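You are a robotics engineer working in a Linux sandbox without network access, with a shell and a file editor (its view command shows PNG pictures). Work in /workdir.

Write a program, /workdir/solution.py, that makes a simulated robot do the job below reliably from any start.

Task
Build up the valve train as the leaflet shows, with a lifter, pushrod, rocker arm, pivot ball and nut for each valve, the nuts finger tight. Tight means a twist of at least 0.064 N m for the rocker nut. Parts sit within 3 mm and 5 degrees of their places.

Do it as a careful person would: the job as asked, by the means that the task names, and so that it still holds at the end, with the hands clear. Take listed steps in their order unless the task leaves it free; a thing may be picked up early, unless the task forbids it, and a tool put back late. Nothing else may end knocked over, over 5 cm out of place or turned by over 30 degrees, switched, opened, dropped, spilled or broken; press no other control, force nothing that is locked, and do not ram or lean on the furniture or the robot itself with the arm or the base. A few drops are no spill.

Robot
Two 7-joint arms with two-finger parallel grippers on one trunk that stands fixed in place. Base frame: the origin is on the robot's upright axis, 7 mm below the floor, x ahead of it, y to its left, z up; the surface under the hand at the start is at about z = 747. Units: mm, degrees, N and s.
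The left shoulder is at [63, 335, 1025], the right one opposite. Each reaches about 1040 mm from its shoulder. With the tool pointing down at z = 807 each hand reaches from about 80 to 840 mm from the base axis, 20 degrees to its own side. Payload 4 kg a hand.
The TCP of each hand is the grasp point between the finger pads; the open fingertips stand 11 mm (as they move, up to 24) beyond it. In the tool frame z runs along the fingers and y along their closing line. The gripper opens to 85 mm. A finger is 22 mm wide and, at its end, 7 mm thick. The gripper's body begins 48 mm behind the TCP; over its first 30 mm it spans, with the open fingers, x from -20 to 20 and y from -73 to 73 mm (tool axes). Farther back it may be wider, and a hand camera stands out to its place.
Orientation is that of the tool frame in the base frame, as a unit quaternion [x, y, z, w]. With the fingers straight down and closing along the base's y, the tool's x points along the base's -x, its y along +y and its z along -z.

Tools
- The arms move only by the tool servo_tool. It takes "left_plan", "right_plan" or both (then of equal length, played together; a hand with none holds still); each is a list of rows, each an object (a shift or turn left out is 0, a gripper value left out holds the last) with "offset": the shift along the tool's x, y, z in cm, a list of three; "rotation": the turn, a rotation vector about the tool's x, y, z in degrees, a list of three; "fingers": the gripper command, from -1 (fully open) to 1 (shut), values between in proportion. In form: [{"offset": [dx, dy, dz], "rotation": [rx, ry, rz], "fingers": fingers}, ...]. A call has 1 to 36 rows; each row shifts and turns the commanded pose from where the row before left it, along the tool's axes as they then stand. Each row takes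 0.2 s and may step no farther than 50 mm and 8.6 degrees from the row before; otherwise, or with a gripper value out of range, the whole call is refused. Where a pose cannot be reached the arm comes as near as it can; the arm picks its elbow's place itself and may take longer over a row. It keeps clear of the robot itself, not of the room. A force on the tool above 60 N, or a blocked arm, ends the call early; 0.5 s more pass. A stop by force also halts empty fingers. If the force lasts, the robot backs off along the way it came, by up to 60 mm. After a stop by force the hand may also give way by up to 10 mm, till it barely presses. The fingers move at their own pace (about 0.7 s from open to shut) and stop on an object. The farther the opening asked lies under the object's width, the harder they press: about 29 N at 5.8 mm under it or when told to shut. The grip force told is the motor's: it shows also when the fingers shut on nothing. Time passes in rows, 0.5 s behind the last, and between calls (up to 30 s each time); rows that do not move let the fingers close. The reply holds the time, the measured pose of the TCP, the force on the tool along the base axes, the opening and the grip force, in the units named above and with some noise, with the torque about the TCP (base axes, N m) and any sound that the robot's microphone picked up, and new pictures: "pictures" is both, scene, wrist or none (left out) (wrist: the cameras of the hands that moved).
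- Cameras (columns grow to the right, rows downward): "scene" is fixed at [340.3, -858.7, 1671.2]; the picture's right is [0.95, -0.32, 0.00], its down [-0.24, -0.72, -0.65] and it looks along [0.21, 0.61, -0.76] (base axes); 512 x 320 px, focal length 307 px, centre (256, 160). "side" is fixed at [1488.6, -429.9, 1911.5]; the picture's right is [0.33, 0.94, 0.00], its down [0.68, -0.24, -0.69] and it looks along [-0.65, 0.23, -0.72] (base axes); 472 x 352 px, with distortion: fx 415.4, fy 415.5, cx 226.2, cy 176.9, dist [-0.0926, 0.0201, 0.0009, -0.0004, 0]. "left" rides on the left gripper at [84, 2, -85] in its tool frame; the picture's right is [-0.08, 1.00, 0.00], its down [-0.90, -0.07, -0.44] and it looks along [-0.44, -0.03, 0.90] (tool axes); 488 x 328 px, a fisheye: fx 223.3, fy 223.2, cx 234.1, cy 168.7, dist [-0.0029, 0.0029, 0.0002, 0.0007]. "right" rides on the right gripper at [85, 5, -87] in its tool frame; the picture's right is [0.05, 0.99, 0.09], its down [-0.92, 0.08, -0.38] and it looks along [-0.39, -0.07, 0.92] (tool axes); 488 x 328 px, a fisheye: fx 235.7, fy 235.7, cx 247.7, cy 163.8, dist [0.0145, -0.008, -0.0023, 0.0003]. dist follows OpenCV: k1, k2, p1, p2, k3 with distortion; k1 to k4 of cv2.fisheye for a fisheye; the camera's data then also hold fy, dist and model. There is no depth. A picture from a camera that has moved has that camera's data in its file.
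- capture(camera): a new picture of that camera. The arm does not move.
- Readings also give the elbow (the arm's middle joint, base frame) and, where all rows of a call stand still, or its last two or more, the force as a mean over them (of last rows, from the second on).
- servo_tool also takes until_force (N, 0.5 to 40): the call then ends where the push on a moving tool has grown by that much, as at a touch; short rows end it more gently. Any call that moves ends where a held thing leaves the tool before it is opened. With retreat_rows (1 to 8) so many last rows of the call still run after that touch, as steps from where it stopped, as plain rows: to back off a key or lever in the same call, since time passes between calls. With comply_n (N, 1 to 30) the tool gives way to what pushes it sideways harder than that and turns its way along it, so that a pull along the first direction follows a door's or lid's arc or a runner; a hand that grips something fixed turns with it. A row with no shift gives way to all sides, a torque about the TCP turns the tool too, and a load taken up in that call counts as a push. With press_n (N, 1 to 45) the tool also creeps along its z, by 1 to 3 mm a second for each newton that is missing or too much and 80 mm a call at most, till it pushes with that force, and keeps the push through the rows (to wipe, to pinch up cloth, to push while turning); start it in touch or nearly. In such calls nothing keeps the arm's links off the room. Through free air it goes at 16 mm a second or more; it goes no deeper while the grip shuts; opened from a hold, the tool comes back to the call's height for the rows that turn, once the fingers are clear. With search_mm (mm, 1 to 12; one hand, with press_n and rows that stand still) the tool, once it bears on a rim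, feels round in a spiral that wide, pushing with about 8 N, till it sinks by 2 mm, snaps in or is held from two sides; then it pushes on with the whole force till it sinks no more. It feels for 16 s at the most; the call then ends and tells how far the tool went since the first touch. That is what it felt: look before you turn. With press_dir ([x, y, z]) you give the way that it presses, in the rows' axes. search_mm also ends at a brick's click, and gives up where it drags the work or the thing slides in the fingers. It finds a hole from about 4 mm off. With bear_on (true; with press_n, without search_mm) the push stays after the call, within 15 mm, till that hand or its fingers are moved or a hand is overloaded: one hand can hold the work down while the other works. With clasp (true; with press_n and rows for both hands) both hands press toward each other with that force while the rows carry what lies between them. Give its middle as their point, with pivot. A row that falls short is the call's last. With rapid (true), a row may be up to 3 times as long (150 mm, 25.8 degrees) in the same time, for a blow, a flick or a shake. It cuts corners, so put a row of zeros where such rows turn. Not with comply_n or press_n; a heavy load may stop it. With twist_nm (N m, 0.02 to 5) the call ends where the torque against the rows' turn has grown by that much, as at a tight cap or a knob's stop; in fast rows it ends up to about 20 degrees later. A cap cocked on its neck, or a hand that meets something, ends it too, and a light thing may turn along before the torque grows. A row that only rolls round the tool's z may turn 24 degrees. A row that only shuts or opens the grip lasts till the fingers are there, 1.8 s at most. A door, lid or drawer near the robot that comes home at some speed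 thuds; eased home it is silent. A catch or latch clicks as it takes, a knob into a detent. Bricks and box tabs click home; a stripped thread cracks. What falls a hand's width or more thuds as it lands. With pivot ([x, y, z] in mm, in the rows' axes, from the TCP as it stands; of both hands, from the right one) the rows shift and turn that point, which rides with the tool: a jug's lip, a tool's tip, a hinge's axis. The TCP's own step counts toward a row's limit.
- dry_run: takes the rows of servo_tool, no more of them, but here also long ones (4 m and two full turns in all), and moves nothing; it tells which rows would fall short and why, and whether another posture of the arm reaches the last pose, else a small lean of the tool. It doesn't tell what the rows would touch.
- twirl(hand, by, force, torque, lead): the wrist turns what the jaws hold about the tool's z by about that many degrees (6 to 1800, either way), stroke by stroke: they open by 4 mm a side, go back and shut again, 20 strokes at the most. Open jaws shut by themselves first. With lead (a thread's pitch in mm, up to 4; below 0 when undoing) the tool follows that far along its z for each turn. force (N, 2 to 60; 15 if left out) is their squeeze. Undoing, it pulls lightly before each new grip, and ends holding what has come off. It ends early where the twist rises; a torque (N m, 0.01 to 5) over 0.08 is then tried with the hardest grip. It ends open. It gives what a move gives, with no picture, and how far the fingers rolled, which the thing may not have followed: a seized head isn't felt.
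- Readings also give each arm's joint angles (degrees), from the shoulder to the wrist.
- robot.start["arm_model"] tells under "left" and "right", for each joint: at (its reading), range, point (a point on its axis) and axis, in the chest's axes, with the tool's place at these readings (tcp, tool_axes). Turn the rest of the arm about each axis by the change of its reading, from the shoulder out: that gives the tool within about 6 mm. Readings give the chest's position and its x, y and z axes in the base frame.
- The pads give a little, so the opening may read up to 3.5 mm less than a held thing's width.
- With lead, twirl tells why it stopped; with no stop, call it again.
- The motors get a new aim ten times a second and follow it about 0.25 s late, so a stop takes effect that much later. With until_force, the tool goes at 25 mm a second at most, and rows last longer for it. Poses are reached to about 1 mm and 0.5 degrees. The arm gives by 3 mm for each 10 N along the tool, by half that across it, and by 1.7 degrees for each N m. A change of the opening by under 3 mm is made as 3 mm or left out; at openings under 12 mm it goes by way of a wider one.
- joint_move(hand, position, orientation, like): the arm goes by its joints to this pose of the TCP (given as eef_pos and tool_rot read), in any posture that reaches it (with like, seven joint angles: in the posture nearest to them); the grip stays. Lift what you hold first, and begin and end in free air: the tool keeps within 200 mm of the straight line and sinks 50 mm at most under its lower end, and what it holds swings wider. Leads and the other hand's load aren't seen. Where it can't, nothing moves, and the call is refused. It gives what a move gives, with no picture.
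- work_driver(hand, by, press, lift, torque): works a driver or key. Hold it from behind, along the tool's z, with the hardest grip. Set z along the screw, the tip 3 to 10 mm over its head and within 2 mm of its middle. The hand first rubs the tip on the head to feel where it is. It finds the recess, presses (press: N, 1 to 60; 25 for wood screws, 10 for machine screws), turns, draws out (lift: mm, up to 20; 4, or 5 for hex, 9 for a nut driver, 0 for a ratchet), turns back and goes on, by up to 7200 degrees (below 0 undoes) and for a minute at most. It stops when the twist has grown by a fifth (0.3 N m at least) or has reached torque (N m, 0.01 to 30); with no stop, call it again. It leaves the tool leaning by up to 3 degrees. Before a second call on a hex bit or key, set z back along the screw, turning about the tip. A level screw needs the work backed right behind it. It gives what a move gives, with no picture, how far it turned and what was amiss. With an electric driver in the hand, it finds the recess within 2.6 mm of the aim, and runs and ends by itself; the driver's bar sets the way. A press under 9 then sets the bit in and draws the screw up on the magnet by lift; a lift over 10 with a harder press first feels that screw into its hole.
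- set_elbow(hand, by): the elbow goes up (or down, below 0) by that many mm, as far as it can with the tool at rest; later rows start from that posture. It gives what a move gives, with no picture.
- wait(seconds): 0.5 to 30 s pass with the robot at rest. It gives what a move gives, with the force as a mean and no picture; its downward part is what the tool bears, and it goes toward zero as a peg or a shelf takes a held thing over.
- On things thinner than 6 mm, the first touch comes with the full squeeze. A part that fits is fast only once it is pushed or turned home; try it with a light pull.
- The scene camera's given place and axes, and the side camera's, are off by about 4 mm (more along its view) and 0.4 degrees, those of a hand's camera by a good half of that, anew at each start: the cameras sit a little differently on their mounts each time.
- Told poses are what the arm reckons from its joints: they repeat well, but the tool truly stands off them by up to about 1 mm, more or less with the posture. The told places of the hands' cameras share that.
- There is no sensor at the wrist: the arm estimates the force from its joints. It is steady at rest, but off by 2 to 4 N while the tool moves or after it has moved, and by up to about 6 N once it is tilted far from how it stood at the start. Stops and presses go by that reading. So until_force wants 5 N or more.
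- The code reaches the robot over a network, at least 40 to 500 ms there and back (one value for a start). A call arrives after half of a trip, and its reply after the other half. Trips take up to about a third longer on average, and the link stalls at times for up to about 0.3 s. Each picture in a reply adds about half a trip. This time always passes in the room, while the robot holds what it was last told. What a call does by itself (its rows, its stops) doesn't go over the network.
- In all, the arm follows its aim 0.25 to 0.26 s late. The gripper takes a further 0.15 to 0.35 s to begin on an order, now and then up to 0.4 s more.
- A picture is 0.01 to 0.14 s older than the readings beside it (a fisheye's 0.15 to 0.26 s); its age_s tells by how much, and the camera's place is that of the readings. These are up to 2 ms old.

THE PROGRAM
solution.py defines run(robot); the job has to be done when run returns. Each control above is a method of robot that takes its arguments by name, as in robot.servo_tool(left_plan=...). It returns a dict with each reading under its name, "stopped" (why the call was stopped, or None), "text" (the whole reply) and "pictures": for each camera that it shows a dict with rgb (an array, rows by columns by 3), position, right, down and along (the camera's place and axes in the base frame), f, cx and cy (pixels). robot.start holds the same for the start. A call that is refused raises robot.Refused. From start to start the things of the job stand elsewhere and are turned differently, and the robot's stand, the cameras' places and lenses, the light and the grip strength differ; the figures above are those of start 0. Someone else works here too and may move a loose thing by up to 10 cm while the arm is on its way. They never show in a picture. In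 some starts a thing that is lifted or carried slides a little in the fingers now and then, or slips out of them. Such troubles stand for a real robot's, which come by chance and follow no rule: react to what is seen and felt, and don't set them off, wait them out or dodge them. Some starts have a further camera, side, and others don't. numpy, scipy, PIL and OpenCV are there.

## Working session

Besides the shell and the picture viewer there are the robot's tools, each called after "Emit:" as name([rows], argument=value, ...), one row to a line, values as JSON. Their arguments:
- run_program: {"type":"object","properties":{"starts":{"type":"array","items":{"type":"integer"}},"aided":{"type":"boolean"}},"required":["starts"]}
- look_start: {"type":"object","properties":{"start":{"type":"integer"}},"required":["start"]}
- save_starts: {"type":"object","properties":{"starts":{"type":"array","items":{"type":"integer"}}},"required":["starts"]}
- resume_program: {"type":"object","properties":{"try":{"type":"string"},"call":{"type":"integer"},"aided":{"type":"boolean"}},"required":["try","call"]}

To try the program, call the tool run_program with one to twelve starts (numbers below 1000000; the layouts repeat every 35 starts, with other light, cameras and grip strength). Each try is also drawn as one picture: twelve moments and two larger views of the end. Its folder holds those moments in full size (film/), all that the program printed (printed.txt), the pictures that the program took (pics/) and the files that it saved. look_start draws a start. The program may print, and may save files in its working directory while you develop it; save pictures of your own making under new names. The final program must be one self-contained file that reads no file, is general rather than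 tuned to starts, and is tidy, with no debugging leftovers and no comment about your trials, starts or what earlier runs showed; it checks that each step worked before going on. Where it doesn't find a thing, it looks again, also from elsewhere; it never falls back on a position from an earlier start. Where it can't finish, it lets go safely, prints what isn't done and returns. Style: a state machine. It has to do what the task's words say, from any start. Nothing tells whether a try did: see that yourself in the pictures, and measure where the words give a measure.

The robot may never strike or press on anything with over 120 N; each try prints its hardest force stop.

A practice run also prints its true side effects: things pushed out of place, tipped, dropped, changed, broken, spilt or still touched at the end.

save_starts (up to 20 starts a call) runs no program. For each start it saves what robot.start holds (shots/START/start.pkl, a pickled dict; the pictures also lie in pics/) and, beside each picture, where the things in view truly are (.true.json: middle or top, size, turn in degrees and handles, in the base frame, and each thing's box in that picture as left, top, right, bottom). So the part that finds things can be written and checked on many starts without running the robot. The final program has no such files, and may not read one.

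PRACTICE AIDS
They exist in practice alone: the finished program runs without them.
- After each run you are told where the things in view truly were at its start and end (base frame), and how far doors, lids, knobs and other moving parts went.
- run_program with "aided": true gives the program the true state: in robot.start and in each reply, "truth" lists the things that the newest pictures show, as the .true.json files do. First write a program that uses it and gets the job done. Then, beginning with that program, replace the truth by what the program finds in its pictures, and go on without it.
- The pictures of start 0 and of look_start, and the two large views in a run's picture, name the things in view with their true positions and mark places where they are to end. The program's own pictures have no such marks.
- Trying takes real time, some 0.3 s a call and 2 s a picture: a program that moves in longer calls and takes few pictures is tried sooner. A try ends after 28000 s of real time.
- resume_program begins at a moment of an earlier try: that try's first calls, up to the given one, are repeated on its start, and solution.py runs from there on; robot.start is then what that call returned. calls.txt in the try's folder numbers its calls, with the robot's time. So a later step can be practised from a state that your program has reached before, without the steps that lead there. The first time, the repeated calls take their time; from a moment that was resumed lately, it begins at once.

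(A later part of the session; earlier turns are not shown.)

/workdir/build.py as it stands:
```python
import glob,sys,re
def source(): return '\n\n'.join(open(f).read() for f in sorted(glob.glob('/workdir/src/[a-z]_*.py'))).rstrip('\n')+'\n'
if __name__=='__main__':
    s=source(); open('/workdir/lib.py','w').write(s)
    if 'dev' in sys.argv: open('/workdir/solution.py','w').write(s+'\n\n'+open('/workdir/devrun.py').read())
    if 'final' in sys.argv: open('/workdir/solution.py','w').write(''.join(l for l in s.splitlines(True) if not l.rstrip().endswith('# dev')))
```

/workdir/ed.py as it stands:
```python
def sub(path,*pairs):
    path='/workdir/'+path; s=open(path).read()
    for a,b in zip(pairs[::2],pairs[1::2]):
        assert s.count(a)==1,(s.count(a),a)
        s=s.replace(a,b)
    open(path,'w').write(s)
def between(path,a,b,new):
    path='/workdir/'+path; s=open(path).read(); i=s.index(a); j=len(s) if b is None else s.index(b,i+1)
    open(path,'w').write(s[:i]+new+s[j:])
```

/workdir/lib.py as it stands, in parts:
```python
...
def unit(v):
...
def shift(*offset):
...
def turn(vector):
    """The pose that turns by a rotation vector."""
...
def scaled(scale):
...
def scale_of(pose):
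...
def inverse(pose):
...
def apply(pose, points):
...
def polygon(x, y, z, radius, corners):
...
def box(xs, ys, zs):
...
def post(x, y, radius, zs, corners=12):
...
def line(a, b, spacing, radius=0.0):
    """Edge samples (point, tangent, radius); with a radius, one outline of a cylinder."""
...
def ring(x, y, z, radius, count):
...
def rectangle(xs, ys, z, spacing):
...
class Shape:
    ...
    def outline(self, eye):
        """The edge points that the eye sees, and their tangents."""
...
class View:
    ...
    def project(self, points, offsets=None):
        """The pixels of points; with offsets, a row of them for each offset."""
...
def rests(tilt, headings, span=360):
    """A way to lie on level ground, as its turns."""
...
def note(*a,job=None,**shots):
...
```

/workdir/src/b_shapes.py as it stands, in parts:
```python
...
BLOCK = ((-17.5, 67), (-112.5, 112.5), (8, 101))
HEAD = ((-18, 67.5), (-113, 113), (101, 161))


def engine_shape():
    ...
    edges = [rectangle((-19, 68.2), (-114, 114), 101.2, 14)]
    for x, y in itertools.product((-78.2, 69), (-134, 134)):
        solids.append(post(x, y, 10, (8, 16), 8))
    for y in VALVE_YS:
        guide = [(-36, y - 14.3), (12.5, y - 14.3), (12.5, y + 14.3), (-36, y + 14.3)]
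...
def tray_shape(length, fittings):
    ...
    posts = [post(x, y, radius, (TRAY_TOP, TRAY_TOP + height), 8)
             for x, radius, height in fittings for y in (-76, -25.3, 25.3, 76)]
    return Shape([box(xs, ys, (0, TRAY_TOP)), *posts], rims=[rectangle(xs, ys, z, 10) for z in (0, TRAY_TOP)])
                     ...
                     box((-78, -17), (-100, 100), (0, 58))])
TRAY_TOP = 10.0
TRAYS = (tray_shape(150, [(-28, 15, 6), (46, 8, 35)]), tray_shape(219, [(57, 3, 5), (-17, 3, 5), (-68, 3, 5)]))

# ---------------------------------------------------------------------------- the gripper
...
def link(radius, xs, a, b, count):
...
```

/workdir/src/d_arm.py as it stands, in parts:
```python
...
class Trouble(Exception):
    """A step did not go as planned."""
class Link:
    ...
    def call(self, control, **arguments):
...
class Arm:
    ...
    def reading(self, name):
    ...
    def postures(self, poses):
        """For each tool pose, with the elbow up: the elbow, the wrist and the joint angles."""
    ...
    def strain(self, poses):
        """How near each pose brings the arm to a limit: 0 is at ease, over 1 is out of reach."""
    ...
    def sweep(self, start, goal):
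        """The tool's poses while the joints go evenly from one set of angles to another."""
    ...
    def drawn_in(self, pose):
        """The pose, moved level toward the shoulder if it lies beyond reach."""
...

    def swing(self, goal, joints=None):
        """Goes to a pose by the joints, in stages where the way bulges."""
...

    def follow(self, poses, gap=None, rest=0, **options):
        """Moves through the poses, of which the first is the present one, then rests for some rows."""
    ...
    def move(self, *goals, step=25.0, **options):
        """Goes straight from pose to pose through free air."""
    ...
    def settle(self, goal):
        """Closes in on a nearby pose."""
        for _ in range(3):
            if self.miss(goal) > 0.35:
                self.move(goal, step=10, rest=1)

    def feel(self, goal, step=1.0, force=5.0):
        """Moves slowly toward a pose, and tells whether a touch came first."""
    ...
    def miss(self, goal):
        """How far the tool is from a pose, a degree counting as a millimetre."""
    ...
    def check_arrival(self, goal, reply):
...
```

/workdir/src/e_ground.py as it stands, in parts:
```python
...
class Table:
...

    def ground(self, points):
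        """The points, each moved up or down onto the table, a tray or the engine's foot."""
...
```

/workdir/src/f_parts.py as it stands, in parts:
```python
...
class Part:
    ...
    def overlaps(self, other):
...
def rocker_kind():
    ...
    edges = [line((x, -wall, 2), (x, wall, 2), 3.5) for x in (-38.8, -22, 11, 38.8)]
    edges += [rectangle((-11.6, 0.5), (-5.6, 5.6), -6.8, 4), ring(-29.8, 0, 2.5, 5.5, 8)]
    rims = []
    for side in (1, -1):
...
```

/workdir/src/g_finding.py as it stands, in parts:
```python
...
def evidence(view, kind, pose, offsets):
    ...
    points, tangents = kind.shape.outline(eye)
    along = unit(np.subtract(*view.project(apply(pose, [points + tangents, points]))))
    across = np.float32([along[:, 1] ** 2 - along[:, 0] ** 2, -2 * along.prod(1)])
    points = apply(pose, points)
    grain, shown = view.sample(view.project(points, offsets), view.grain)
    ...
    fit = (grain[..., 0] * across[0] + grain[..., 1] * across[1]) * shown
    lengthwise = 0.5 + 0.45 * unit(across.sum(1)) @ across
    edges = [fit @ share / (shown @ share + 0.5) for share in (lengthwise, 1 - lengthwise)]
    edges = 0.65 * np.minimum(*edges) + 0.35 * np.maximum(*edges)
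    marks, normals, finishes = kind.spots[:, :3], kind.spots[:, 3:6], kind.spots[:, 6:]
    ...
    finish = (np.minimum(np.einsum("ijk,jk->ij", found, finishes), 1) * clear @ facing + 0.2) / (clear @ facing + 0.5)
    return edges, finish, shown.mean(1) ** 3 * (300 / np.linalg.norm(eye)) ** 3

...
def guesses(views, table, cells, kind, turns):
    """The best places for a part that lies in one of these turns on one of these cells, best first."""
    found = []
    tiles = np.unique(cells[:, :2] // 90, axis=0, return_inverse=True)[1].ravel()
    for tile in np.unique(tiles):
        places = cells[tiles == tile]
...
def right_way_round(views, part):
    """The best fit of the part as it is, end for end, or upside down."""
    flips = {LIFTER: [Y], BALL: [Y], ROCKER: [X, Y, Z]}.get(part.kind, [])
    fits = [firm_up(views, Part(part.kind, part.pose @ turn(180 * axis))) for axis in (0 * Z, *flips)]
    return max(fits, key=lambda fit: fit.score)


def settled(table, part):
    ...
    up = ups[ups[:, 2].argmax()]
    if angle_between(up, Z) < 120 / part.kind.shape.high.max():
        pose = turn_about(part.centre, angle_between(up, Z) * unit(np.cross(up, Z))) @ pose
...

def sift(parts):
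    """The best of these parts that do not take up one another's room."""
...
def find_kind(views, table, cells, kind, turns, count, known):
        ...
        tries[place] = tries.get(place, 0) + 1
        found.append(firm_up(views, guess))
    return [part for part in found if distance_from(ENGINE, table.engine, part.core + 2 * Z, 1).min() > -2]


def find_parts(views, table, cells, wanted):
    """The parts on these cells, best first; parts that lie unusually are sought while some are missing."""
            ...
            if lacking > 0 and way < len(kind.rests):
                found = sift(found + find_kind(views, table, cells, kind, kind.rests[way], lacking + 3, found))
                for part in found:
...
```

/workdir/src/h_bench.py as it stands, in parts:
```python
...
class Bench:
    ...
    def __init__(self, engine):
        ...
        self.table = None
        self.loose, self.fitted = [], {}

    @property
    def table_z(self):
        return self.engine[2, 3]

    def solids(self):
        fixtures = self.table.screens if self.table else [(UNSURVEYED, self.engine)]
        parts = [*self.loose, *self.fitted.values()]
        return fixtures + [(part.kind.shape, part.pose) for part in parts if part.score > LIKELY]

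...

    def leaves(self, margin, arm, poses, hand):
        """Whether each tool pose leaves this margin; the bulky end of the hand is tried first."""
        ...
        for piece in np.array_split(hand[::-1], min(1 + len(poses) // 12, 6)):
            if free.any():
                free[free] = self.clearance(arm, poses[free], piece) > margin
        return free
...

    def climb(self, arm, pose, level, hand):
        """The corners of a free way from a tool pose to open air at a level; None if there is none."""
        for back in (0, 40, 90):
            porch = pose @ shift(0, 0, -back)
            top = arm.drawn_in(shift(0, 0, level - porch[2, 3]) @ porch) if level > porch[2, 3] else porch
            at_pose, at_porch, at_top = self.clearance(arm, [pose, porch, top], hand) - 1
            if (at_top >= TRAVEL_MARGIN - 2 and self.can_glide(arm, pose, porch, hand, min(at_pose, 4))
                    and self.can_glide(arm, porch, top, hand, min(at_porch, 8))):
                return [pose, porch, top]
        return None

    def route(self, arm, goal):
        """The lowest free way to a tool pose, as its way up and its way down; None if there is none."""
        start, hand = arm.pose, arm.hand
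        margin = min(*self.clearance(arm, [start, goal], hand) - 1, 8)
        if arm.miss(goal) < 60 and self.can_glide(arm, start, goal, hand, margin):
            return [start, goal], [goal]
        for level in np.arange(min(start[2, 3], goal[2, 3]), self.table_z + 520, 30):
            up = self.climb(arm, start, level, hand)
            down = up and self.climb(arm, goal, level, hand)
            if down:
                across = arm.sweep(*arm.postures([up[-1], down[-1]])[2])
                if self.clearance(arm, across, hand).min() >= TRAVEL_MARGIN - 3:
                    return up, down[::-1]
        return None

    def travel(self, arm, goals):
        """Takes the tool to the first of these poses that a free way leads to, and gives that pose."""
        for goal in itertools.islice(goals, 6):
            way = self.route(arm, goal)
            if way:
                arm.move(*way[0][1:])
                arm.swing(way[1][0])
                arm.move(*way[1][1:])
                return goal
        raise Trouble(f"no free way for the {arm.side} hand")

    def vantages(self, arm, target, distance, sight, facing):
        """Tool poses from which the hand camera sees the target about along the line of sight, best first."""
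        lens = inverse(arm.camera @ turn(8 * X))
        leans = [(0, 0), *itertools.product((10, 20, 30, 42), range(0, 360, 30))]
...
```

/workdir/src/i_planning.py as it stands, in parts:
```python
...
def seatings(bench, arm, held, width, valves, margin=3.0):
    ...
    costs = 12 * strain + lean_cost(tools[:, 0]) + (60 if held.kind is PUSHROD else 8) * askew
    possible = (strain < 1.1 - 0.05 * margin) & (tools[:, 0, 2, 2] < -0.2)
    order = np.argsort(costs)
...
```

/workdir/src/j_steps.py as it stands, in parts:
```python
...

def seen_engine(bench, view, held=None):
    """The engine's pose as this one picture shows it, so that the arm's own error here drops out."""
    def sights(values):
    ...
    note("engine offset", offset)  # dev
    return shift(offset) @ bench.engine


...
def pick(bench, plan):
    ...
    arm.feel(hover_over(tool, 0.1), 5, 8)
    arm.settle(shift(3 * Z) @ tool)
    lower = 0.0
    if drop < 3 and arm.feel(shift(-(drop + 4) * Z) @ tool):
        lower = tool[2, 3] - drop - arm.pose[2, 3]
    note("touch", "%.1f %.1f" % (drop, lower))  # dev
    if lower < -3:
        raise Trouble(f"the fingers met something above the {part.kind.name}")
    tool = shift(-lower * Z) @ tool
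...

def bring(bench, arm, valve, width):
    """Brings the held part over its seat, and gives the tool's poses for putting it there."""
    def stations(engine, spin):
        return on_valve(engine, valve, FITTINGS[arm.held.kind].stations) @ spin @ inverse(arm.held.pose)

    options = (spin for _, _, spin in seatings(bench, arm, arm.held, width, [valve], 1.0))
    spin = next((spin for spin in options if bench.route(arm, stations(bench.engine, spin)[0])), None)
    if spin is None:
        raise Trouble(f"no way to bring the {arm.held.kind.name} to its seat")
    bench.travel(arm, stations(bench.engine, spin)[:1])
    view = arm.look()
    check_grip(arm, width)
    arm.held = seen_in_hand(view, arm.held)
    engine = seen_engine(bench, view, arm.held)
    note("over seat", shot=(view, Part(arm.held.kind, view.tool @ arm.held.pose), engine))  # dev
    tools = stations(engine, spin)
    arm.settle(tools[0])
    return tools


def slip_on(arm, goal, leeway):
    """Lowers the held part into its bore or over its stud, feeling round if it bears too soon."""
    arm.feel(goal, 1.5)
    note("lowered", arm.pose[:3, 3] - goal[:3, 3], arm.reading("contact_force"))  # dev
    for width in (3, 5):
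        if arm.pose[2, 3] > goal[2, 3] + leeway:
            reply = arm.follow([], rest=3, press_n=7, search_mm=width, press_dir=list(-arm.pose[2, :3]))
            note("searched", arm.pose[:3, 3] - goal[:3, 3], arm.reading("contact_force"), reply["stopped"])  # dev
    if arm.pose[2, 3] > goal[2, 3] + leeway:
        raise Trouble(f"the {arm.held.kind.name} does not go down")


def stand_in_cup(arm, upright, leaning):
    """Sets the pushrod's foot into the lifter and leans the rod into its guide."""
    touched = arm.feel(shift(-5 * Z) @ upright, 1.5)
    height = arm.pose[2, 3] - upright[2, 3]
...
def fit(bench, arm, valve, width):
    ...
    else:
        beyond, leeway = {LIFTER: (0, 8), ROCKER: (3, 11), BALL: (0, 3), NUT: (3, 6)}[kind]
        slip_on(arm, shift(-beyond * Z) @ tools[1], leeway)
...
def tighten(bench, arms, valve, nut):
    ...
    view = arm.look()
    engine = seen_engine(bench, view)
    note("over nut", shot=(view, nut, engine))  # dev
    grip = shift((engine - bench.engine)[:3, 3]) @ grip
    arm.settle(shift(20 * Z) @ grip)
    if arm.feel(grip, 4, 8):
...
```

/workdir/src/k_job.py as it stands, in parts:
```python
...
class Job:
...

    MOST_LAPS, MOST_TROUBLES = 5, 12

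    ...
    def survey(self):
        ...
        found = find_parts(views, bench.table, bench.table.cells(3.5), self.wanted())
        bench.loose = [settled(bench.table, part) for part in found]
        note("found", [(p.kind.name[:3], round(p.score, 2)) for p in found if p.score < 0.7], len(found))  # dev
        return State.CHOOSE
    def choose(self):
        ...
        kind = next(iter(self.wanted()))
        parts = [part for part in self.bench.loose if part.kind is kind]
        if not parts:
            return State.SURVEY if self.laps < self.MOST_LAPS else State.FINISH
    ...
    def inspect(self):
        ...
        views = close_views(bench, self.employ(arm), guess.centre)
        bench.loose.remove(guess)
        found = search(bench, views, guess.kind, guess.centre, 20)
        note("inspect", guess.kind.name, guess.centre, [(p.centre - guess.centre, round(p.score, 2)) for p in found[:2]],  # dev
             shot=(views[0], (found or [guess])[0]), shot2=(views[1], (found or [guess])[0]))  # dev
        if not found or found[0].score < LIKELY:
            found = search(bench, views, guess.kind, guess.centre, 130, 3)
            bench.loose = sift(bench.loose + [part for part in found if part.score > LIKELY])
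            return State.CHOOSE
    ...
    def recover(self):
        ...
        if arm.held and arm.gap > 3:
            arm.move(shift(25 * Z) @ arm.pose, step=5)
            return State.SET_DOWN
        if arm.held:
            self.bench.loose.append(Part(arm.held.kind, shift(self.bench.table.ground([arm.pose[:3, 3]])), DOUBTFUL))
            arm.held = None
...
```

View /workdir/v/a.png

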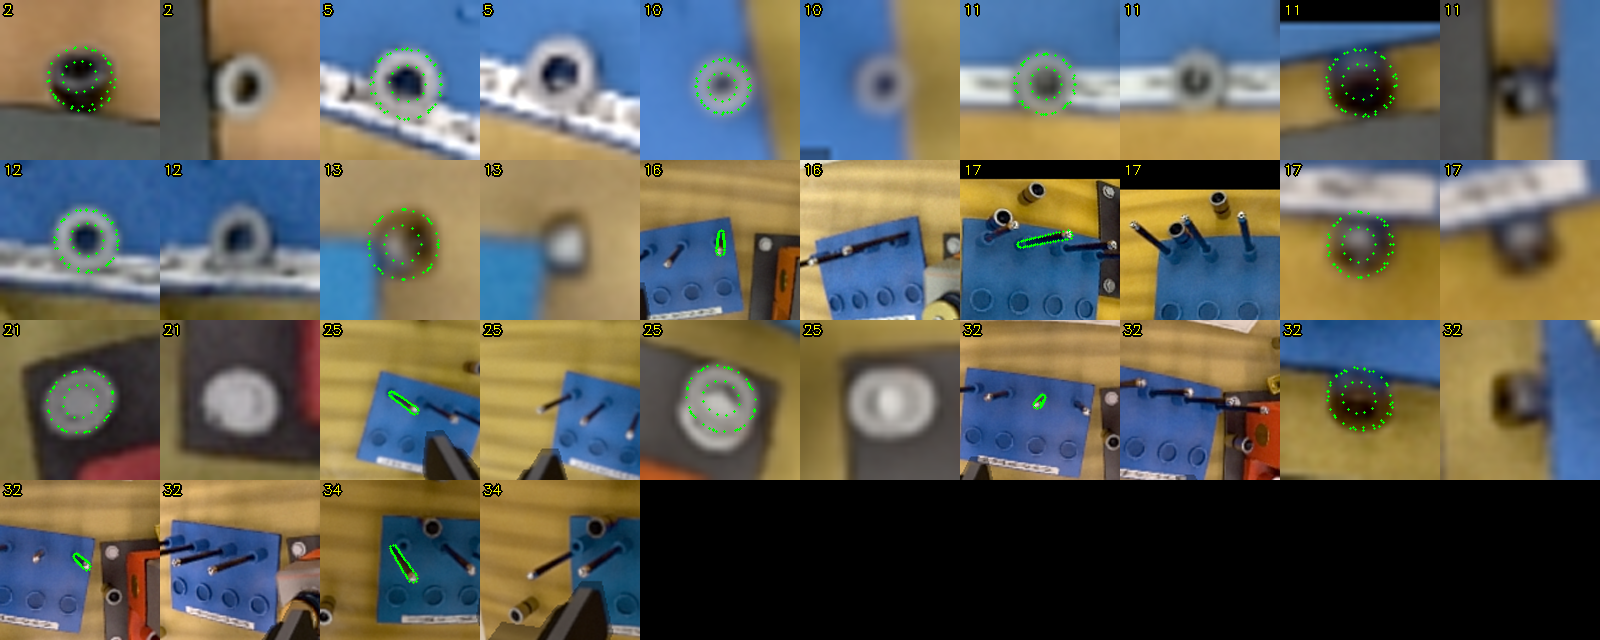

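```bash
cd /workdir && python - <<'E'
from ed import *
sub('src/b_shapes.py','''    for x, y in itertools.product((-78.2, 69), (-134, 134)):
        solids.append(post(x, y, 10, (8, 16), 8))
''','','''             for x, radius, height in fittings for y in (-76, -25.3, 25.3, 76)]''','''             for x, radius, height in fittings for y in SLEEVES[:, 1]]''',
'''TRAY_TOP = 10.0
''','''TRAY_TOP = 10.0
SLEEVES = box((46,), (-76, -25.3, 25.3, 76), (TRAY_TOP,))
''')
sub('src/e_ground.py','''    def ground(self, points):''','''    @property
    def sleeves(self):
        return [foot for shape, pose in self.trays if shape is TRAYS[0] for foot in apply(pose, SLEEVES)]

    def ground(self, points):''')
sub('src/f_parts.py','''    edges += [rectangle((-11.6, 0.5), (-5.6, 5.6), -6.8, 4), ring(-29.8, 0, 2.5, 5.5, 8)]
''','''    edges += [rectangle((-11.6, 0.5), (-5.6, 5.6), z, 4) for z in (-6.8, -9.1)]
    edges += [ring(-29.8, 0, 2.5, 5.5, 8), *(line((x, -half, -9.1), (x, half, -9.1), 3.5) for x in (-19.2, 8.1))]
''')
sub('src/g_finding.py','''    along = unit(np.subtract(*view.project(apply(pose, [points + tangents, points]))))
    across = np.float32([along[:, 1] ** 2 - along[:, 0] ** 2, -2 * along.prod(1)])
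''','''    along = np.subtract(*view.project(apply(pose, [points + tangents, points])))
    length = np.linalg.norm(along, axis=1) + 1e-6
    across = np.float32([along[:, 1] ** 2 - along[:, 0] ** 2, -2 * along.prod(1)] / length ** 2)
''','''    lengthwise = 0.5 + 0.45 * unit(across.sum(1)) @ across
    edges = [fit @ share / (shown @ share + 0.5) for share in (lengthwise, 1 - lengthwise)]
''','''    lengthwise = length * (0.5 + 0.45 * unit(across @ length) @ across)
    edges = [fit @ share / (shown @ share + 0.3) for share in (lengthwise, length - lengthwise)]
''','''shown.mean(1) ** 3 * (300 / np.linalg.norm(eye)) ** 3''','''shown.mean(1) ** 3 * (350 * length.mean() / view.focal[0]) ** 3''',
'''    found = []
    cells = busy_cells(views, table, cells)
''','''    feet = [foot for foot in table.sleeves if np.abs(cells - foot).max(1).min() < 5] if PUSHROD in wanted else []
    found = [rod_in_sleeve(views, table, foot) for foot in feet]
    cells = busy_cells(views, table, cells)
''','''def find_parts(''','''def rod_in_sleeve(views, table, foot):
    """The best fit of a pushrod that stands on this spot, leaning any way."""
    leans = np.vstack([0 * Z, polygon(0, 0, 0, 3, 6), polygon(0, 0, 0, 6, 12)])
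    poses = [shift(foot) @ turn(lean) @ scaled(scale_of(table.engine)) @ shift(PUSHROD.shape.high * Z) for lean in leans]
    return max((firm_up(views, Part(PUSHROD, pose)) for pose in poses), key=lambda part: part.score)


def find_parts(''',
'''    flips = {LIFTER: [Y], BALL: [Y], ROCKER: [X, Y, Z]}.get(part.kind, [])
    fits = [firm_up(views, Part(part.kind, part.pose @ turn(180 * axis))) for axis in (0 * Z, *flips)]
    return max(fits, key=lambda fit: fit.score)
''','''    def merit(fit):
        explained = sum(len(fit.kind.shape.outline(apply(inverse(fit.pose), view.eye))[0]) for view in views)
        return (fit.score + 0.04 * fit.pose[2, 2]) * explained ** 0.4

    flips = {LIFTER: [Y], BALL: [Y], ROCKER: [X, Y, Z]}.get(part.kind, [])
    return max((firm_up(views, Part(part.kind, part.pose @ turn(180 * axis))) for axis in (0 * Z, *flips)), key=merit)
''','< 120 / part.kind.shape.high.max():','< 120 / part.kind.shape.high.max() - 1.5:')
between('src/h_bench.py','    def climb(self','    def vantages(','''    def climb(self, arm, pose, level, hand):
        """The corners of a free way from a tool pose to open air at a level; None if there is none."""
        outward = unit(self.engine[:3, 0]) * np.sign(apply(inverse(self.engine), pose[:3, 3])[0])
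        for porch in pose, pose @ shift(-40 * Z), pose @ shift(-90 * Z), shift(60 * outward) @ pose:
            top = arm.drawn_in(shift(0, 0, level - porch[2, 3]) @ porch) if level > porch[2, 3] else porch
            at_pose, at_porch, at_top = self.clearance(arm, [pose, porch, top], hand) - 1
            if (at_top >= TRAVEL_MARGIN - 2 and self.can_glide(arm, pose, porch, hand, min(at_pose, 4))
                    and self.can_glide(arm, porch, top, hand, min(at_porch, 8))):
                return [pose, porch, top]
        return None

    def can_swing(self, arm, joints, hand, margin):
        return all(self.leaves(margin, arm, arm.sweep(a, b), hand, all_or_none=True).all()
                   for a, b in zip(joints, joints[1:]))

    def route(self, arm, goal):
        """A low free way to a tool pose, as the poses on its way up, across and down; None if there is none."""
        start, hand = arm.pose, arm.hand
        margin = min(*self.clearance(arm, [start, goal], hand) - 1, 8)
        if arm.miss(goal) < 60 and self.can_glide(arm, start, goal, hand, margin):
            return [goal], [], []
        ends = []
        for level in np.arange(min(start[2, 3], goal[2, 3]), self.table_z + 600, 30):
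            up = self.climb(arm, start, level, hand)
            ends.append(up and (down := self.climb(arm, goal, level, hand)) and (up, down))
            ways = [(*pair, []) for pair in ends[-1:] if pair]
            ways += [(*pair, [via]) for pair in ends[-3:-2] if pair for via in arm.detours(pair[0][-1], pair[1][-1])]
            for up, down, vias in ways:
                if self.can_swing(arm, arm.postures([up[-1], *vias, down[-1]])[2], hand, TRAVEL_MARGIN - 3):
                    return up[1:], [*vias, down[-1]], down[-2::-1]
        return None

    def travel(self, arm, goals):
        """Takes the tool to the first of these poses that a free way leads to, and gives that pose."""
        for goal in itertools.islice(goals, 5):
            if way := self.route(arm, goal):
                up, across, down = way
                arm.move(*up)
                for pose in across:
                    plain = arm.postures([arm.pose, pose])[2]
                    if not (self.can_swing(arm, [arm.joints, plain[1]], arm.hand, 6) and arm.swing(pose)):
                        arm.move(*arm.sweep(*arm.postures([arm.pose, pose])[2])[2:-1:2], pose)
                arm.move(*down)
                return goal
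        raise Trouble(f"no free way for the {arm.side} hand")

''')
sub('src/h_bench.py','def leaves(self, margin, arm, poses, hand):','def leaves(self, margin, arm, poses, hand, all_or_none=False):','            if free.any():\n','            if free.any() and (free.all() or not all_or_none):\n',
'for part in parts if part.score > LIKELY]','for part in parts]',
'self.loose, self.fitted = [], {}','self.loose, self.hunches, self.fitted = [], [], {}')
between('src/d_arm.py','    def swing(self','    def follow(','''    def detours(self, start, goal):
        """Poses within reach to either side of the middle of a swing."""
        way = self.sweep(*self.postures([start, goal])[2])
        aside = unit(np.cross(Z, goal[:3, 3] - start[:3, 3]))
        poses = np.array([shift(distance * aside) @ way[len(way) // 2] for distance in (90, -90, 200, -200)])
        return poses[self.strain(poses) < 0.95]

    def swing(self, goal, joints=None):
        """Goes to a pose by the joints, in stages where the way bulges; tells whether the robot found a way."""
        if self.miss(goal) < 5:
            return True
        joints = self.postures(goal)[2][0] if joints is None else joints
        way = self.sweep(self.joints, joints)
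        bulge = way[:, :3, 3] - np.linspace(way[0, :3, 3], way[-1, :3, 3], len(way))
        if np.abs(bulge).max() > 120 or way[:, 2, 3].min() < way[[0, -1], 2, 3].min() - 30:
            return self.swing(way[len(way) // 2], (self.joints + joints) / 2) and self.swing(goal, joints)
        try:
            reply = self.link.call("joint_move", hand=self.side, position=goal[:3, 3].tolist(),
                                   orientation=Rotation.from_matrix(goal[:3, :3]).as_quat().tolist(),
                                   like=(self.signs * joints).tolist())
        except Trouble:
            note("swing refused", self.pose[:3, 3], goal[:3, 3], self.joints, joints)  # dev
            return False
        self.check_arrival(goal, reply)
        return True

''')
sub('src/d_arm.py','''        for _ in range(3):
            if self.miss(goal) > 0.35:
                self.move(goal, step=10, rest=1)''','''        for tolerance in 0.4, 1.0:
            if self.miss(goal) > tolerance:
                self.move(goal, step=10, rest=1)''')
sub('src/i_planning.py','''    possible = (strain''','''    costs += 15 * (held.kind is PUSHROD) * (tools[:, 0, :3, 0] @ bench.engine[:3, 0] > 0)
    possible = (strain''')
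between('src/j_steps.py','def bring(','def stand_in_cup(','''def bring(bench, arm, valve, width):
    """Brings the held part over its seat, and gives the tool's poses for putting it there."""
    stations = on_valve(bench.engine, valve, FITTINGS[arm.held.kind].stations)
    options = seatings(bench, arm, arm.held, width, [valve], 1.0)
    tool = bench.travel(arm, (stations[0] @ spin @ inverse(arm.held.pose) for _, _, spin in options))
    stations = stations @ inverse(stations[0]) @ tool @ arm.held.pose
    view = bench.look(arm)
    check_grip(arm, width)
    arm.held = seen_in_hand(view, arm.held)
    offset = engine_offset(bench, view, arm.held)
    note("over seat", shot=(view, Part(arm.held.kind, view.tool @ arm.held.pose), offset @ bench.engine))  # dev
    tools = offset @ stations @ inverse(arm.held.pose)
    arm.settle(tools[0])
    return tools


def slip_on(arm, goal, leeway):
    """Lowers the held part into its bore or over its stud, feeling round if it bears too soon."""
    def height():
        return arm.pose[2, 3] - goal[2, 3]

    arm.feel(goal, 1.5)
    note("lowered", arm.pose[:3, 3] - goal[:3, 3], arm.reading("contact_force"))  # dev
    for width in 3, 5:
        if height() > leeway:
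            reply = arm.follow([], rest=3, press_n=7, search_mm=width, press_dir=list(-arm.pose[2, :3]))
            note("searched", arm.pose[:3, 3] - goal[:3, 3], arm.reading("contact_force"), str(reply["stopped"])[30:70])  # dev
    if height() > leeway:
        raise Trouble(f"the {arm.held.kind.name} does not go down")
    for _ in range(3):
        if height() > 5:
            arm.feel(shift(-height() * Z) @ arm.pose, 1.5, 8)


''')
sub('src/j_steps.py','def seen_engine(bench, view, held=None):\n    """The engine\'s pose as this one picture shows it, so that the arm\'s own error here drops out."""','def engine_offset(bench, view, held=None):\n    """How this one picture shows the engine shifted, which is the arm\'s own error in this posture."""',
'    return shift(offset) @ bench.engine\n','    return shift(offset)\n','LIFTER: (0, 8)','LIFTER: (0, 19)',
'''    engine = seen_engine(bench, view)
    note("over nut", shot=(view, nut, engine))  # dev
    grip = shift((engine - bench.engine)[:3, 3]) @ grip
''','''    offset = engine_offset(bench, view)
    note("over nut", shot=(view, nut, offset @ bench.engine))  # dev
    grip = offset @ grip
''','''    arm.settle(shift(3 * Z) @ tool)
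    lower = 0.0
    if drop < 3 and arm.feel(shift(-(drop + 4) * Z) @ tool):
        lower = tool[2, 3] - drop - arm.pose[2, 3]
''','''    lower = 0.0
    if drop < 3:
        arm.settle(shift(3 * Z) @ tool)
        if arm.feel(shift(-(drop + 4) * Z) @ tool):
            lower = tool[2, 3] - drop - arm.pose[2, 3]
''')
sub('src/k_job.py','''        bench.loose = [settled(bench.table, part) for part in found]
''','''        bench.loose = [settled(bench.table, part) for kind, count in self.wanted().items()
                       for part in [part for part in found if part.kind is kind][:count]]
        bench.hunches = [part for part in found if not any(part.overlaps(other) for other in bench.loose)]
''','''        parts = [part for part in self.bench.loose if part.kind is kind]
''','''        parts = [part for part in self.bench.loose + self.bench.hunches if part.kind is kind]
''','''        bench.loose.remove(guess)
''','''        (bench.loose if guess in bench.loose else bench.hunches).remove(guess)
''','found[0].score < LIKELY:','found[0].score < 0.6:','if part.score > LIKELY])','if part.score > SURE])','self.bench.loose.append(Part(arm.held','self.bench.hunches.append(Part(arm.held',
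'arm.move(shift(25 * Z) @ arm.pose, step=5)','arm.move(arm.drawn_in(shift(25 * Z) @ arm.pose), step=5)','MOST_LAPS, MOST_TROUBLES = 5, 12','MOST_LAPS, MOST_TROUBLES = 3, 5')
E
export OMP_NUM_THREADS=1; python t13.py | cut -c1-150
```

```text
 0 lif 0.91* 0.88*             pus 0.65* 0.64* 0.56* 0.51  roc 0.82* 0.78*             piv 0.90* 0.82*             nut 0.86  0.38              18s
 1 lif 0.98* 0.95*             pus 0.66* 0.65* 0.59  0.50  roc 0.77* 0.76*             piv 0.82* 0.75  0.69  0.65  nut 0.83  0.79              23s
 2 lif 1.13* 0.93*             pus 0.60* 0.59* 0.36        roc 1.03* 0.93*             piv 0.79* 0.77  0.64  0.63* nut 0.94  0.84  0.45        22s
 3 lif 0.95* 0.83* 0.45        pus 0.51* 0.47* 0.36        roc 0.88* 0.79*             piv 0.96* 0.90*             nut 0.87  0.61              21s
 4 lif 1.15* 0.79*             pus 0.54* 0.54  0.48        roc 0.96* 0.92*             piv 0.89* 0.79*             nut 0.85  0.67              17s
 5 lif 1.17* 1.07*             pus 0.62* 0.59* 0.57  0.42  roc 1.13* 0.91*             piv 0.81  0.71  0.70  0.70* nut 0.90  0.80              19s
 6 lif 1.09* 0.94*             pus 0.59* 0.53*             roc 0.86* 0.83* 0.40        piv 0.99* 0.99* 0.34        nut 0.73  0.58              18s
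 7 lif 0.93* 0.92* 0.50        pus 0.63* 0.58* 0.43  0.33  roc 1.02* 0.78*             piv 0.99* 0.83*             nut 1.03  0.90  0.44        20s
 8 lif 1.17* 1.16*             pus 0.73* 0.69* 0.33        roc 0.92* 0.88*             piv 0.87* 0.80  0.80  0.70  nut 0.90  0.89              19s
 9 lif 1.07* 1.05*             pus 0.67* 0.66* 0.41  0.35  roc 0.86* 0.49  0.47* 0.42  piv 0.98* 0.91* 0.59        nut 0.82  0.81  0.46  0.35  32s
10 lif 1.09* 0.99*             pus 0.55* 0.52* 0.39  0.34  roc 0.82* 0.75* 0.40        piv 0.79  0.74  0.74  0.65  nut 0.64* 0.56              21s
11 lif 1.07* 1.01*             pus 0.61* 0.58* 0.34  0.34  roc 0.95* 0.89*             piv 0.70  0.63  0.63  0.59* nut 0.96  0.90              20s
12 lif 1.13* 0.79*             pus 0.62* 0.61* 0.39  0.38  roc 1.00* 1.00* 0.45        piv 0.89  0.84* 0.82  0.56  nut 0.94  0.88              20s
13 lif 1.01* 0.86*             pus 0.61* 0.51*             roc 0.99* 0.95*             piv 0.85* 0.78  0.75  0.65  nut 0.88  0.79              19s
16 lif 1.11* 1.09*             pus 0.56  0.54* 0.54* 0.42  roc 1.00* 0.91*             piv 0.98* 0.91*             nut 0.80  0.74              17s
17 lif 0.81* 0.78*             pus 0.72* 0.59* 0.40  0.35  roc 0.91* 0.89*             piv 1.01* 0.86  0.81  0.70  nut 0.96  0.79  0.61        23s
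21 lif 1.06* 0.89* 0.35        pus 0.49* 0.48* 0.43  0.39  roc 0.97* 0.93*             piv 0.98* 0.79*             nut 0.79  0.68              19s
25 lif 1.12* 0.92*             pus 0.47* 0.44*             roc 0.90* 0.89* 0.40        piv 0.79* 0.78  0.69  0.69* nut 0.95  0.79              19s
30 lif 0.99* 0.99*             pus 0.67* 0.60* 0.39        roc 0.88* 0.88*             piv 0.95* 0.74*             nut 0.70  0.61  0.38        17s
32 lif 1.10* 0.97*             pus 0.68* 0.63* 0.54  0.47  roc 1.03* 0.84* 0.45        piv 0.88* 0.85  0.75  0.66  nut 0.97  0.87              20s
34 lif 1.04* 0.86*             pus 0.55* 0.48  0.42* 0.41  roc 0.96* 0.92              piv 0.96* 0.90              nut 0.95  0.93              17s
```

```bash
cd /workdir && python - <<'E'
from ed import *
sub('src/g_finding.py','(350 * length.mean() / view.focal[0]) ** 3','(330 / np.linalg.norm(eye)) ** 2 * 330 * length.mean() / view.focal[0]',
'''        found.append(firm_up(views, guess))
''','''        found.append(discounted(table, firm_up(views, guess)))
''','''def sift(parts):''','''def discounted(table, part):
    """The engine's bolt heads look like pivot balls, so a ball that is seen at one is only a hunch."""
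    at_bolt = part.kind is BALL and np.linalg.norm(apply(table.engine, BOLTS) - part.centre, axis=1).min() < 9
    return Part(part.kind, part.pose, min(part.score, DOUBTFUL + 0.05 * part.score)) if at_bolt else part


def sift(parts):''','kind.rests[way], lacking + 3, found)','kind.rests[way], lacking + 3 + 5 * (kind is BALL), found)')
sub('src/b_shapes.py','''HEAD = ((-18, 67.5), (-113, 113), (101, 161))
''','''HEAD = ((-18, 67.5), (-113, 113), (101, 161))
BOLTS = box((-78.2, 69), (-134, 134), (12,))
''')
sub('src/k_job.py','if part.score > SURE])','if discounted(bench.table, part).score > SURE])')
E
export OMP_NUM_THREADS=1; python t13.py 1 3 4 5 9 10 16 21 25 32 34| cut -c1-150; python build.py dev
```

```text
 1 lif 1.00* 0.97*             pus 0.87* 0.86*             roc 0.76* 0.76*             piv 0.83* 0.61* 0.37  0.36  nut 0.84  0.81  0.38        18s
 3 lif 0.96* 0.83* 0.40        pus 0.63* 0.58* 0.36        roc 0.87* 0.78*             piv 0.95* 0.90* 0.34        nut 0.90  0.63              21s
 4 lif 1.15* 0.80*             pus 0.67* 0.63  0.54        roc 0.95* 0.91*             piv 0.89* 0.79*             nut 0.86  0.69              17s
 5 lif 1.18* 1.08*             pus 0.75* 0.70*             roc 1.12* 0.91*             piv 0.70* 0.61* 0.37  0.37  nut 0.90  0.80              15s
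 9 lif 1.08* 1.06*             pus 0.79* 0.79*             roc 0.85* 0.50* 0.47  0.44  piv 0.98* 0.91* 0.36        nut 0.83  0.82  0.46  0.40  29s
10 lif 1.10* 1.00*             pus 0.71* 0.68*             roc 0.81* 0.73* 0.39        piv 0.74  0.67* 0.37  0.37  nut 0.66* 0.57              22s
16 lif 1.12* 1.11*             pus 0.71* 0.57* 0.56  0.41  roc 0.98* 0.90*             piv 0.99* 0.90*             nut 0.81  0.75              18s
21 lif 1.07* 0.90*             pus 0.59* 0.59* 0.42  0.39  roc 0.95* 0.92*             piv 0.77* 0.38* 0.37  0.36  nut 0.80  0.70              23s
25 lif 1.11* 0.92*             pus 0.58* 0.57* 0.41        roc 0.90* 0.88* 0.39        piv 0.79* 0.37  0.37  0.37  nut 0.97  0.82              21s
32 lif 1.11* 0.98*             pus 0.85* 0.70* 0.54  0.51  roc 1.02* 0.84* 0.44        piv 0.88* 0.37  0.37  0.36  nut 0.98  0.87              22s
34 lif 1.05* 0.87*             pus 0.58* 0.48* 0.47  0.42  roc 0.96* 0.91              piv 0.96* 0.90              nut 0.97  0.95              19s
```

Emit:
run_program(starts=[4,12,25,7], aided=true)

```text
start 4: the program ran to its end; ended at 1265 s after 474 calls; force stops 0; side effects: none; picture: runs/017_start4/film.png
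truly, at the start (base frame, mm): hydraulic lifter middle [568.0, 161.0, 773.0], turned 117.0 degrees; pushrod middle [477.0, 324.0, 829.0], turned -95.0 degrees; pressed rocker arm middle [644.0, -316.0, 756.0], turned -38.0 degrees; pivot ball middle [355.0, -267.0, 763.0], turned -15.0 degrees; hydraulic lifter middle [517.0, 231.0, 773.0], turned -21.0 degrees; pushrod middle [473.0, 273.0, 829.0], turned -95.0 degrees; pressed rocker arm middle [362.0, -409.0, 767.0], turned -59.0 degrees; pivot ball middle [590.0, -143.0, 753.0], turned 34.0 degrees; hydraulic lifter middle [281.0, -84.0, 773.0], turned -22.0 degrees; pushrod middle [469.0, 221.0, 829.0], turned -95.0 degrees; pressed rocker arm middle [462.0, -507.0, 756.0], turned 98.0 degrees; pivot ball middle [326.0, -146.0, 753.0], turned 7.0 degrees; hydraulic lifter middle [248.0, 122.0, 773.0], turned 11.0 degrees; pushrod middle [464.0, 170.0, 829.0], turned -95.0 degrees; pressed rocker arm middle [280.0, -318.0, 756.0], turned -101.0 degrees; pivot ball middle [569.0, -403.0, 763.0], turned -3.0 degrees
truly, at the end (base frame, mm): hydraulic lifter middle [407.0, -90.0, 802.0], turned -7.0 degrees; pushrod middle [425.0, -90.0, 889.0], turned 94.0 degrees; pressed rocker arm middle [644.0, -316.0, 756.0], turned -38.0 degrees; pivot ball middle [355.0, -267.0, 763.0], turned -15.0 degrees; hydraulic lifter middle [409.0, -143.0, 802.0], turned 127.0 degrees; pushrod middle [284.0, 85.0, 751.0], turned -180.0 degrees; pressed rocker arm middle [362.0, -409.0, 767.0], turned -59.0 degrees; pivot ball middle [590.0, -143.0, 753.0], turned 34.0 degrees; hydraulic lifter middle [403.0, 23.0, 802.0], turned 102.0 degrees; pushrod middle [427.0, -143.0, 889.0], turned 95.0 degrees; pressed rocker arm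 middle [462.0, -507.0, 756.0], turned 98.0 degrees; pivot ball middle [326.0, -146.0, 753.0], turned 7.0 degrees; hydraulic lifter middle [405.0, -30.0, 802.0], turned 173.0 degrees; pushrod middle [423.0, -30.0, 889.0], turned 111.0 degrees; pressed rocker arm middle [280.0, -318.0, 756.0], turned -101.0 degrees; pivot ball middle [569.0, -403.0, 763.0], turned -3.0 degrees

start 12: the program ran to its end; ended at 1361 s after 562 calls; force stops 0; side effects: none; picture: runs/017_start12/film.png
truly, at the start (base frame, mm): hydraulic lifter middle [589.0, -219.0, 775.0], turned 10.0 degrees; pushrod middle [562.0, -26.0, 822.0], turned -100.0 degrees; pressed rocker arm middle [681.0, -428.0, 751.0], turned 177.0 degrees; pivot ball middle [391.0, -243.0, 748.0], turned -35.0 degrees; hydraulic lifter middle [480.0, 58.0, 767.0], turned -151.0 degrees; pushrod middle [553.0, -75.0, 822.0], turned -100.0 degrees; pressed rocker arm middle [712.0, -761.0, 751.0], turned -134.0 degrees; pivot ball middle [503.0, -584.0, 758.0], turned -162.0 degrees; hydraulic lifter middle [356.0, -126.0, 767.0], turned -56.0 degrees; pushrod middle [545.0, -124.0, 822.0], turned -100.0 degrees; pressed rocker arm middle [619.0, -599.0, 761.0], turned 96.0 degrees; pivot ball middle [419.0, -729.0, 758.0], turned -134.0 degrees; hydraulic lifter middle [630.0, -129.0, 767.0], turned 66.0 degrees; pushrod middle [536.0, -174.0, 822.0], turned -100.0 degrees; pressed rocker arm middle [384.0, -606.0, 752.0], turned 128.0 degrees; pivot ball middle [430.0, -631.0, 758.0], turned 55.0 degrees
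truly, at the end (base frame, mm): hydraulic lifter middle [481.0, -446.0, 795.0], turned 161.0 degrees; pushrod middle [498.0, -336.0, 880.0], turned -54.0 degrees; pressed rocker arm middle [546.0, -283.0, 949.0], turned -89.0 degrees; hydraulic lifter middle [480.0, -336.0, 795.0], turned -7.0 degrees; pushrod middle [497.0, -285.0, 880.0], turned 73.0 degrees; pressed rocker arm middle [547.0, -445.0, 949.0], turned -89.0 degrees; pivot ball middle [445.0, -598.0, 758.0], turned -153.0 degrees; hydraulic lifter middle [481.0, -395.0, 795.0], turned 60.0 degrees; pushrod middle [499.0, -394.0, 880.0], turned 126.0 degrees; pressed rocker arm middle [546.0, -337.0, 949.0], turned -91.0 degrees; pivot ball middle [541.0, -445.0, 948.0], turned 24.0 degrees; hydraulic lifter middle [479.0, -284.0, 795.0], turned -108.0 degrees; pushrod middle [499.0, -446.0, 880.0], turned 106.0 degrees; pressed rocker arm middle [546.0, -394.0, 949.0], turned -90.0 degrees; pivot ball middle [540.0, -336.0, 948.0], turned -16.0 degrees; rocker nut middle [368.0, -799.0, 750.0], turned 19.0 degrees

start 25: the program ran to its end; ended at 1245 s after 464 calls; force stops 0; side effects: none; picture: runs/017_start25/film.png
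truly, at the start (base frame, mm): hydraulic lifter middle [273.0, 149.0, 766.0], turned 159.0 degrees; pushrod middle [506.0, 386.0, 820.0], turned -105.0 degrees; pressed rocker arm middle [650.0, -58.0, 751.0], turned -50.0 degrees; pivot ball middle [358.0, -179.0, 757.0], turned 111.0 degrees; hydraulic lifter middle [336.0, 170.0, 766.0], turned 82.0 degrees; pushrod middle [494.0, 339.0, 820.0], turned -105.0 degrees; pressed rocker arm middle [286.0, -247.0, 751.0], turned -159.0 degrees; pivot ball middle [589.0, -133.0, 747.0], turned 38.0 degrees; hydraulic lifter middle [626.0, 336.0, 766.0], turned 149.0 degrees; pushrod middle [481.0, 291.0, 820.0], turned -105.0 degrees; pressed rocker arm middle [366.0, -443.0, 751.0], turned 150.0 degrees; pivot ball middle [385.0, -91.0, 755.0], turned -143.0 degrees; hydraulic lifter middle [546.0, 255.0, 766.0], turned -64.0 degrees; pushrod middle [469.0, 244.0, 820.0], turned -105.0 degrees; pressed rocker arm middle [524.0, -321.0, 761.0], turned 162.0 degrees; pivot ball middle [351.0, -125.0, 757.0], turned -36.0 degrees
truly, at the end (base frame, mm): hydraulic lifter middle [404.0, 123.0, 794.0], turned 18.0 degrees; pushrod middle [500.0, 464.0, 746.0], turned 31.0 degrees; pressed rocker arm middle [650.0, -58.0, 751.0], turned -50.0 degrees; pivot ball middle [358.0, -179.0, 757.0], turned 111.0 degrees; hydraulic lifter middle [404.0, 72.0, 794.0], turned -35.0 degrees; pushrod middle [421.0, 15.0, 878.0], turned 88.0 degrees; pressed rocker arm middle [286.0, -247.0, 751.0], turned -159.0 degrees; pivot ball middle [589.0, -133.0, 747.0], turned 38.0 degrees; hydraulic lifter middle [403.0, -36.0, 794.0], turned 14.0 degrees; pushrod middle [397.0, -36.0, 841.0], turned 116.0 degrees; pressed rocker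 arm middle [366.0, -443.0, 751.0], turned 150.0 degrees; pivot ball middle [385.0, -91.0, 755.0], turned -143.0 degrees; hydraulic lifter middle [403.0, 15.0, 794.0], turned 122.0 degrees; pushrod middle [518.0, 505.0, 746.0], turned -150.0 degrees; pressed rocker arm middle [524.0, -321.0, 761.0], turned 162.0 degrees; pivot ball middle [351.0, -125.0, 757.0], turned -36.0 degrees

start 7: the program ran to its end; ended at 1765 s after 723 calls; force stops 0; side effects: none; picture: runs/017_start7/film.png
truly, at the start (base frame, mm): hydraulic lifter middle [567.0, -16.0, 785.0], turned -132.0 degrees; pushrod middle [696.0, 206.0, 835.0], turned -92.0 degrees; pressed rocker arm middle [815.0, -302.0, 759.0], turned -31.0 degrees; pivot ball middle [402.0, -284.0, 756.0], turned -133.0 degrees; hydraulic lifter middle [493.0, -47.0, 761.0], turned -99.0 degrees; pushrod middle [694.0, 153.0, 835.0], turned -92.0 degrees; pressed rocker arm middle [421.0, -474.0, 765.0], turned -134.0 degrees; pivot ball middle [464.0, -411.0, 766.0], turned 80.0 degrees; hydraulic lifter middle [714.0, 177.0, 787.0], turned -11.0 degrees; pushrod middle [691.0, 100.0, 835.0], turned -92.0 degrees; pressed rocker arm middle [500.0, -644.0, 759.0], turned -148.0 degrees; pivot ball middle [655.0, -466.0, 766.0], turned -74.0 degrees; hydraulic lifter middle [486.0, 111.0, 776.0], turned 50.0 degrees; pushrod middle [689.0, 47.0, 835.0], turned -92.0 degrees; pressed rocker arm middle [658.0, -565.0, 770.0], turned -175.0 degrees; pivot ball middle [477.0, -155.0, 756.0], turned -111.0 degrees
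truly, at the end (base frame, mm): hydraulic lifter middle [562.0, -127.0, 806.0], turned -82.0 degrees; pushrod middle [588.0, -75.0, 896.0], turned -151.0 degrees; pressed rocker arm middle [638.0, -81.0, 969.0], turned -96.0 degrees; pivot ball middle [626.0, -134.0, 969.0], turned -33.0 degrees; hydraulic lifter middle [569.0, -72.0, 806.0], turned 101.0 degrees; pushrod middle [574.0, -190.0, 897.0], turned -121.0 degrees; pressed rocker arm middle [632.0, -136.0, 969.0], turned -96.0 degrees; pivot ball middle [617.0, -195.0, 969.0], turned 67.0 degrees; hydraulic lifter middle [548.0, -243.0, 806.0], turned 45.0 degrees; pushrod middle [567.0, -245.0, 896.0], turned -110.0 degrees; pressed rocker arm middle [617.0, -251.0, 969.0], turned -97.0 degrees; hydraulic lifter middle [555.0, -187.0, 806.0], turned 142.0 degrees; pushrod middle [581.0, -129.0, 897.0], turned -97.0 degrees; pressed rocker arm middle [624.0, -196.0, 969.0], turned -97.0 degrees; pivot ball middle [632.0, -80.0, 969.0], turned 115.0 degrees; rocker nut middle [454.0, -96.0, 758.0], turned -176.0 degrees
```

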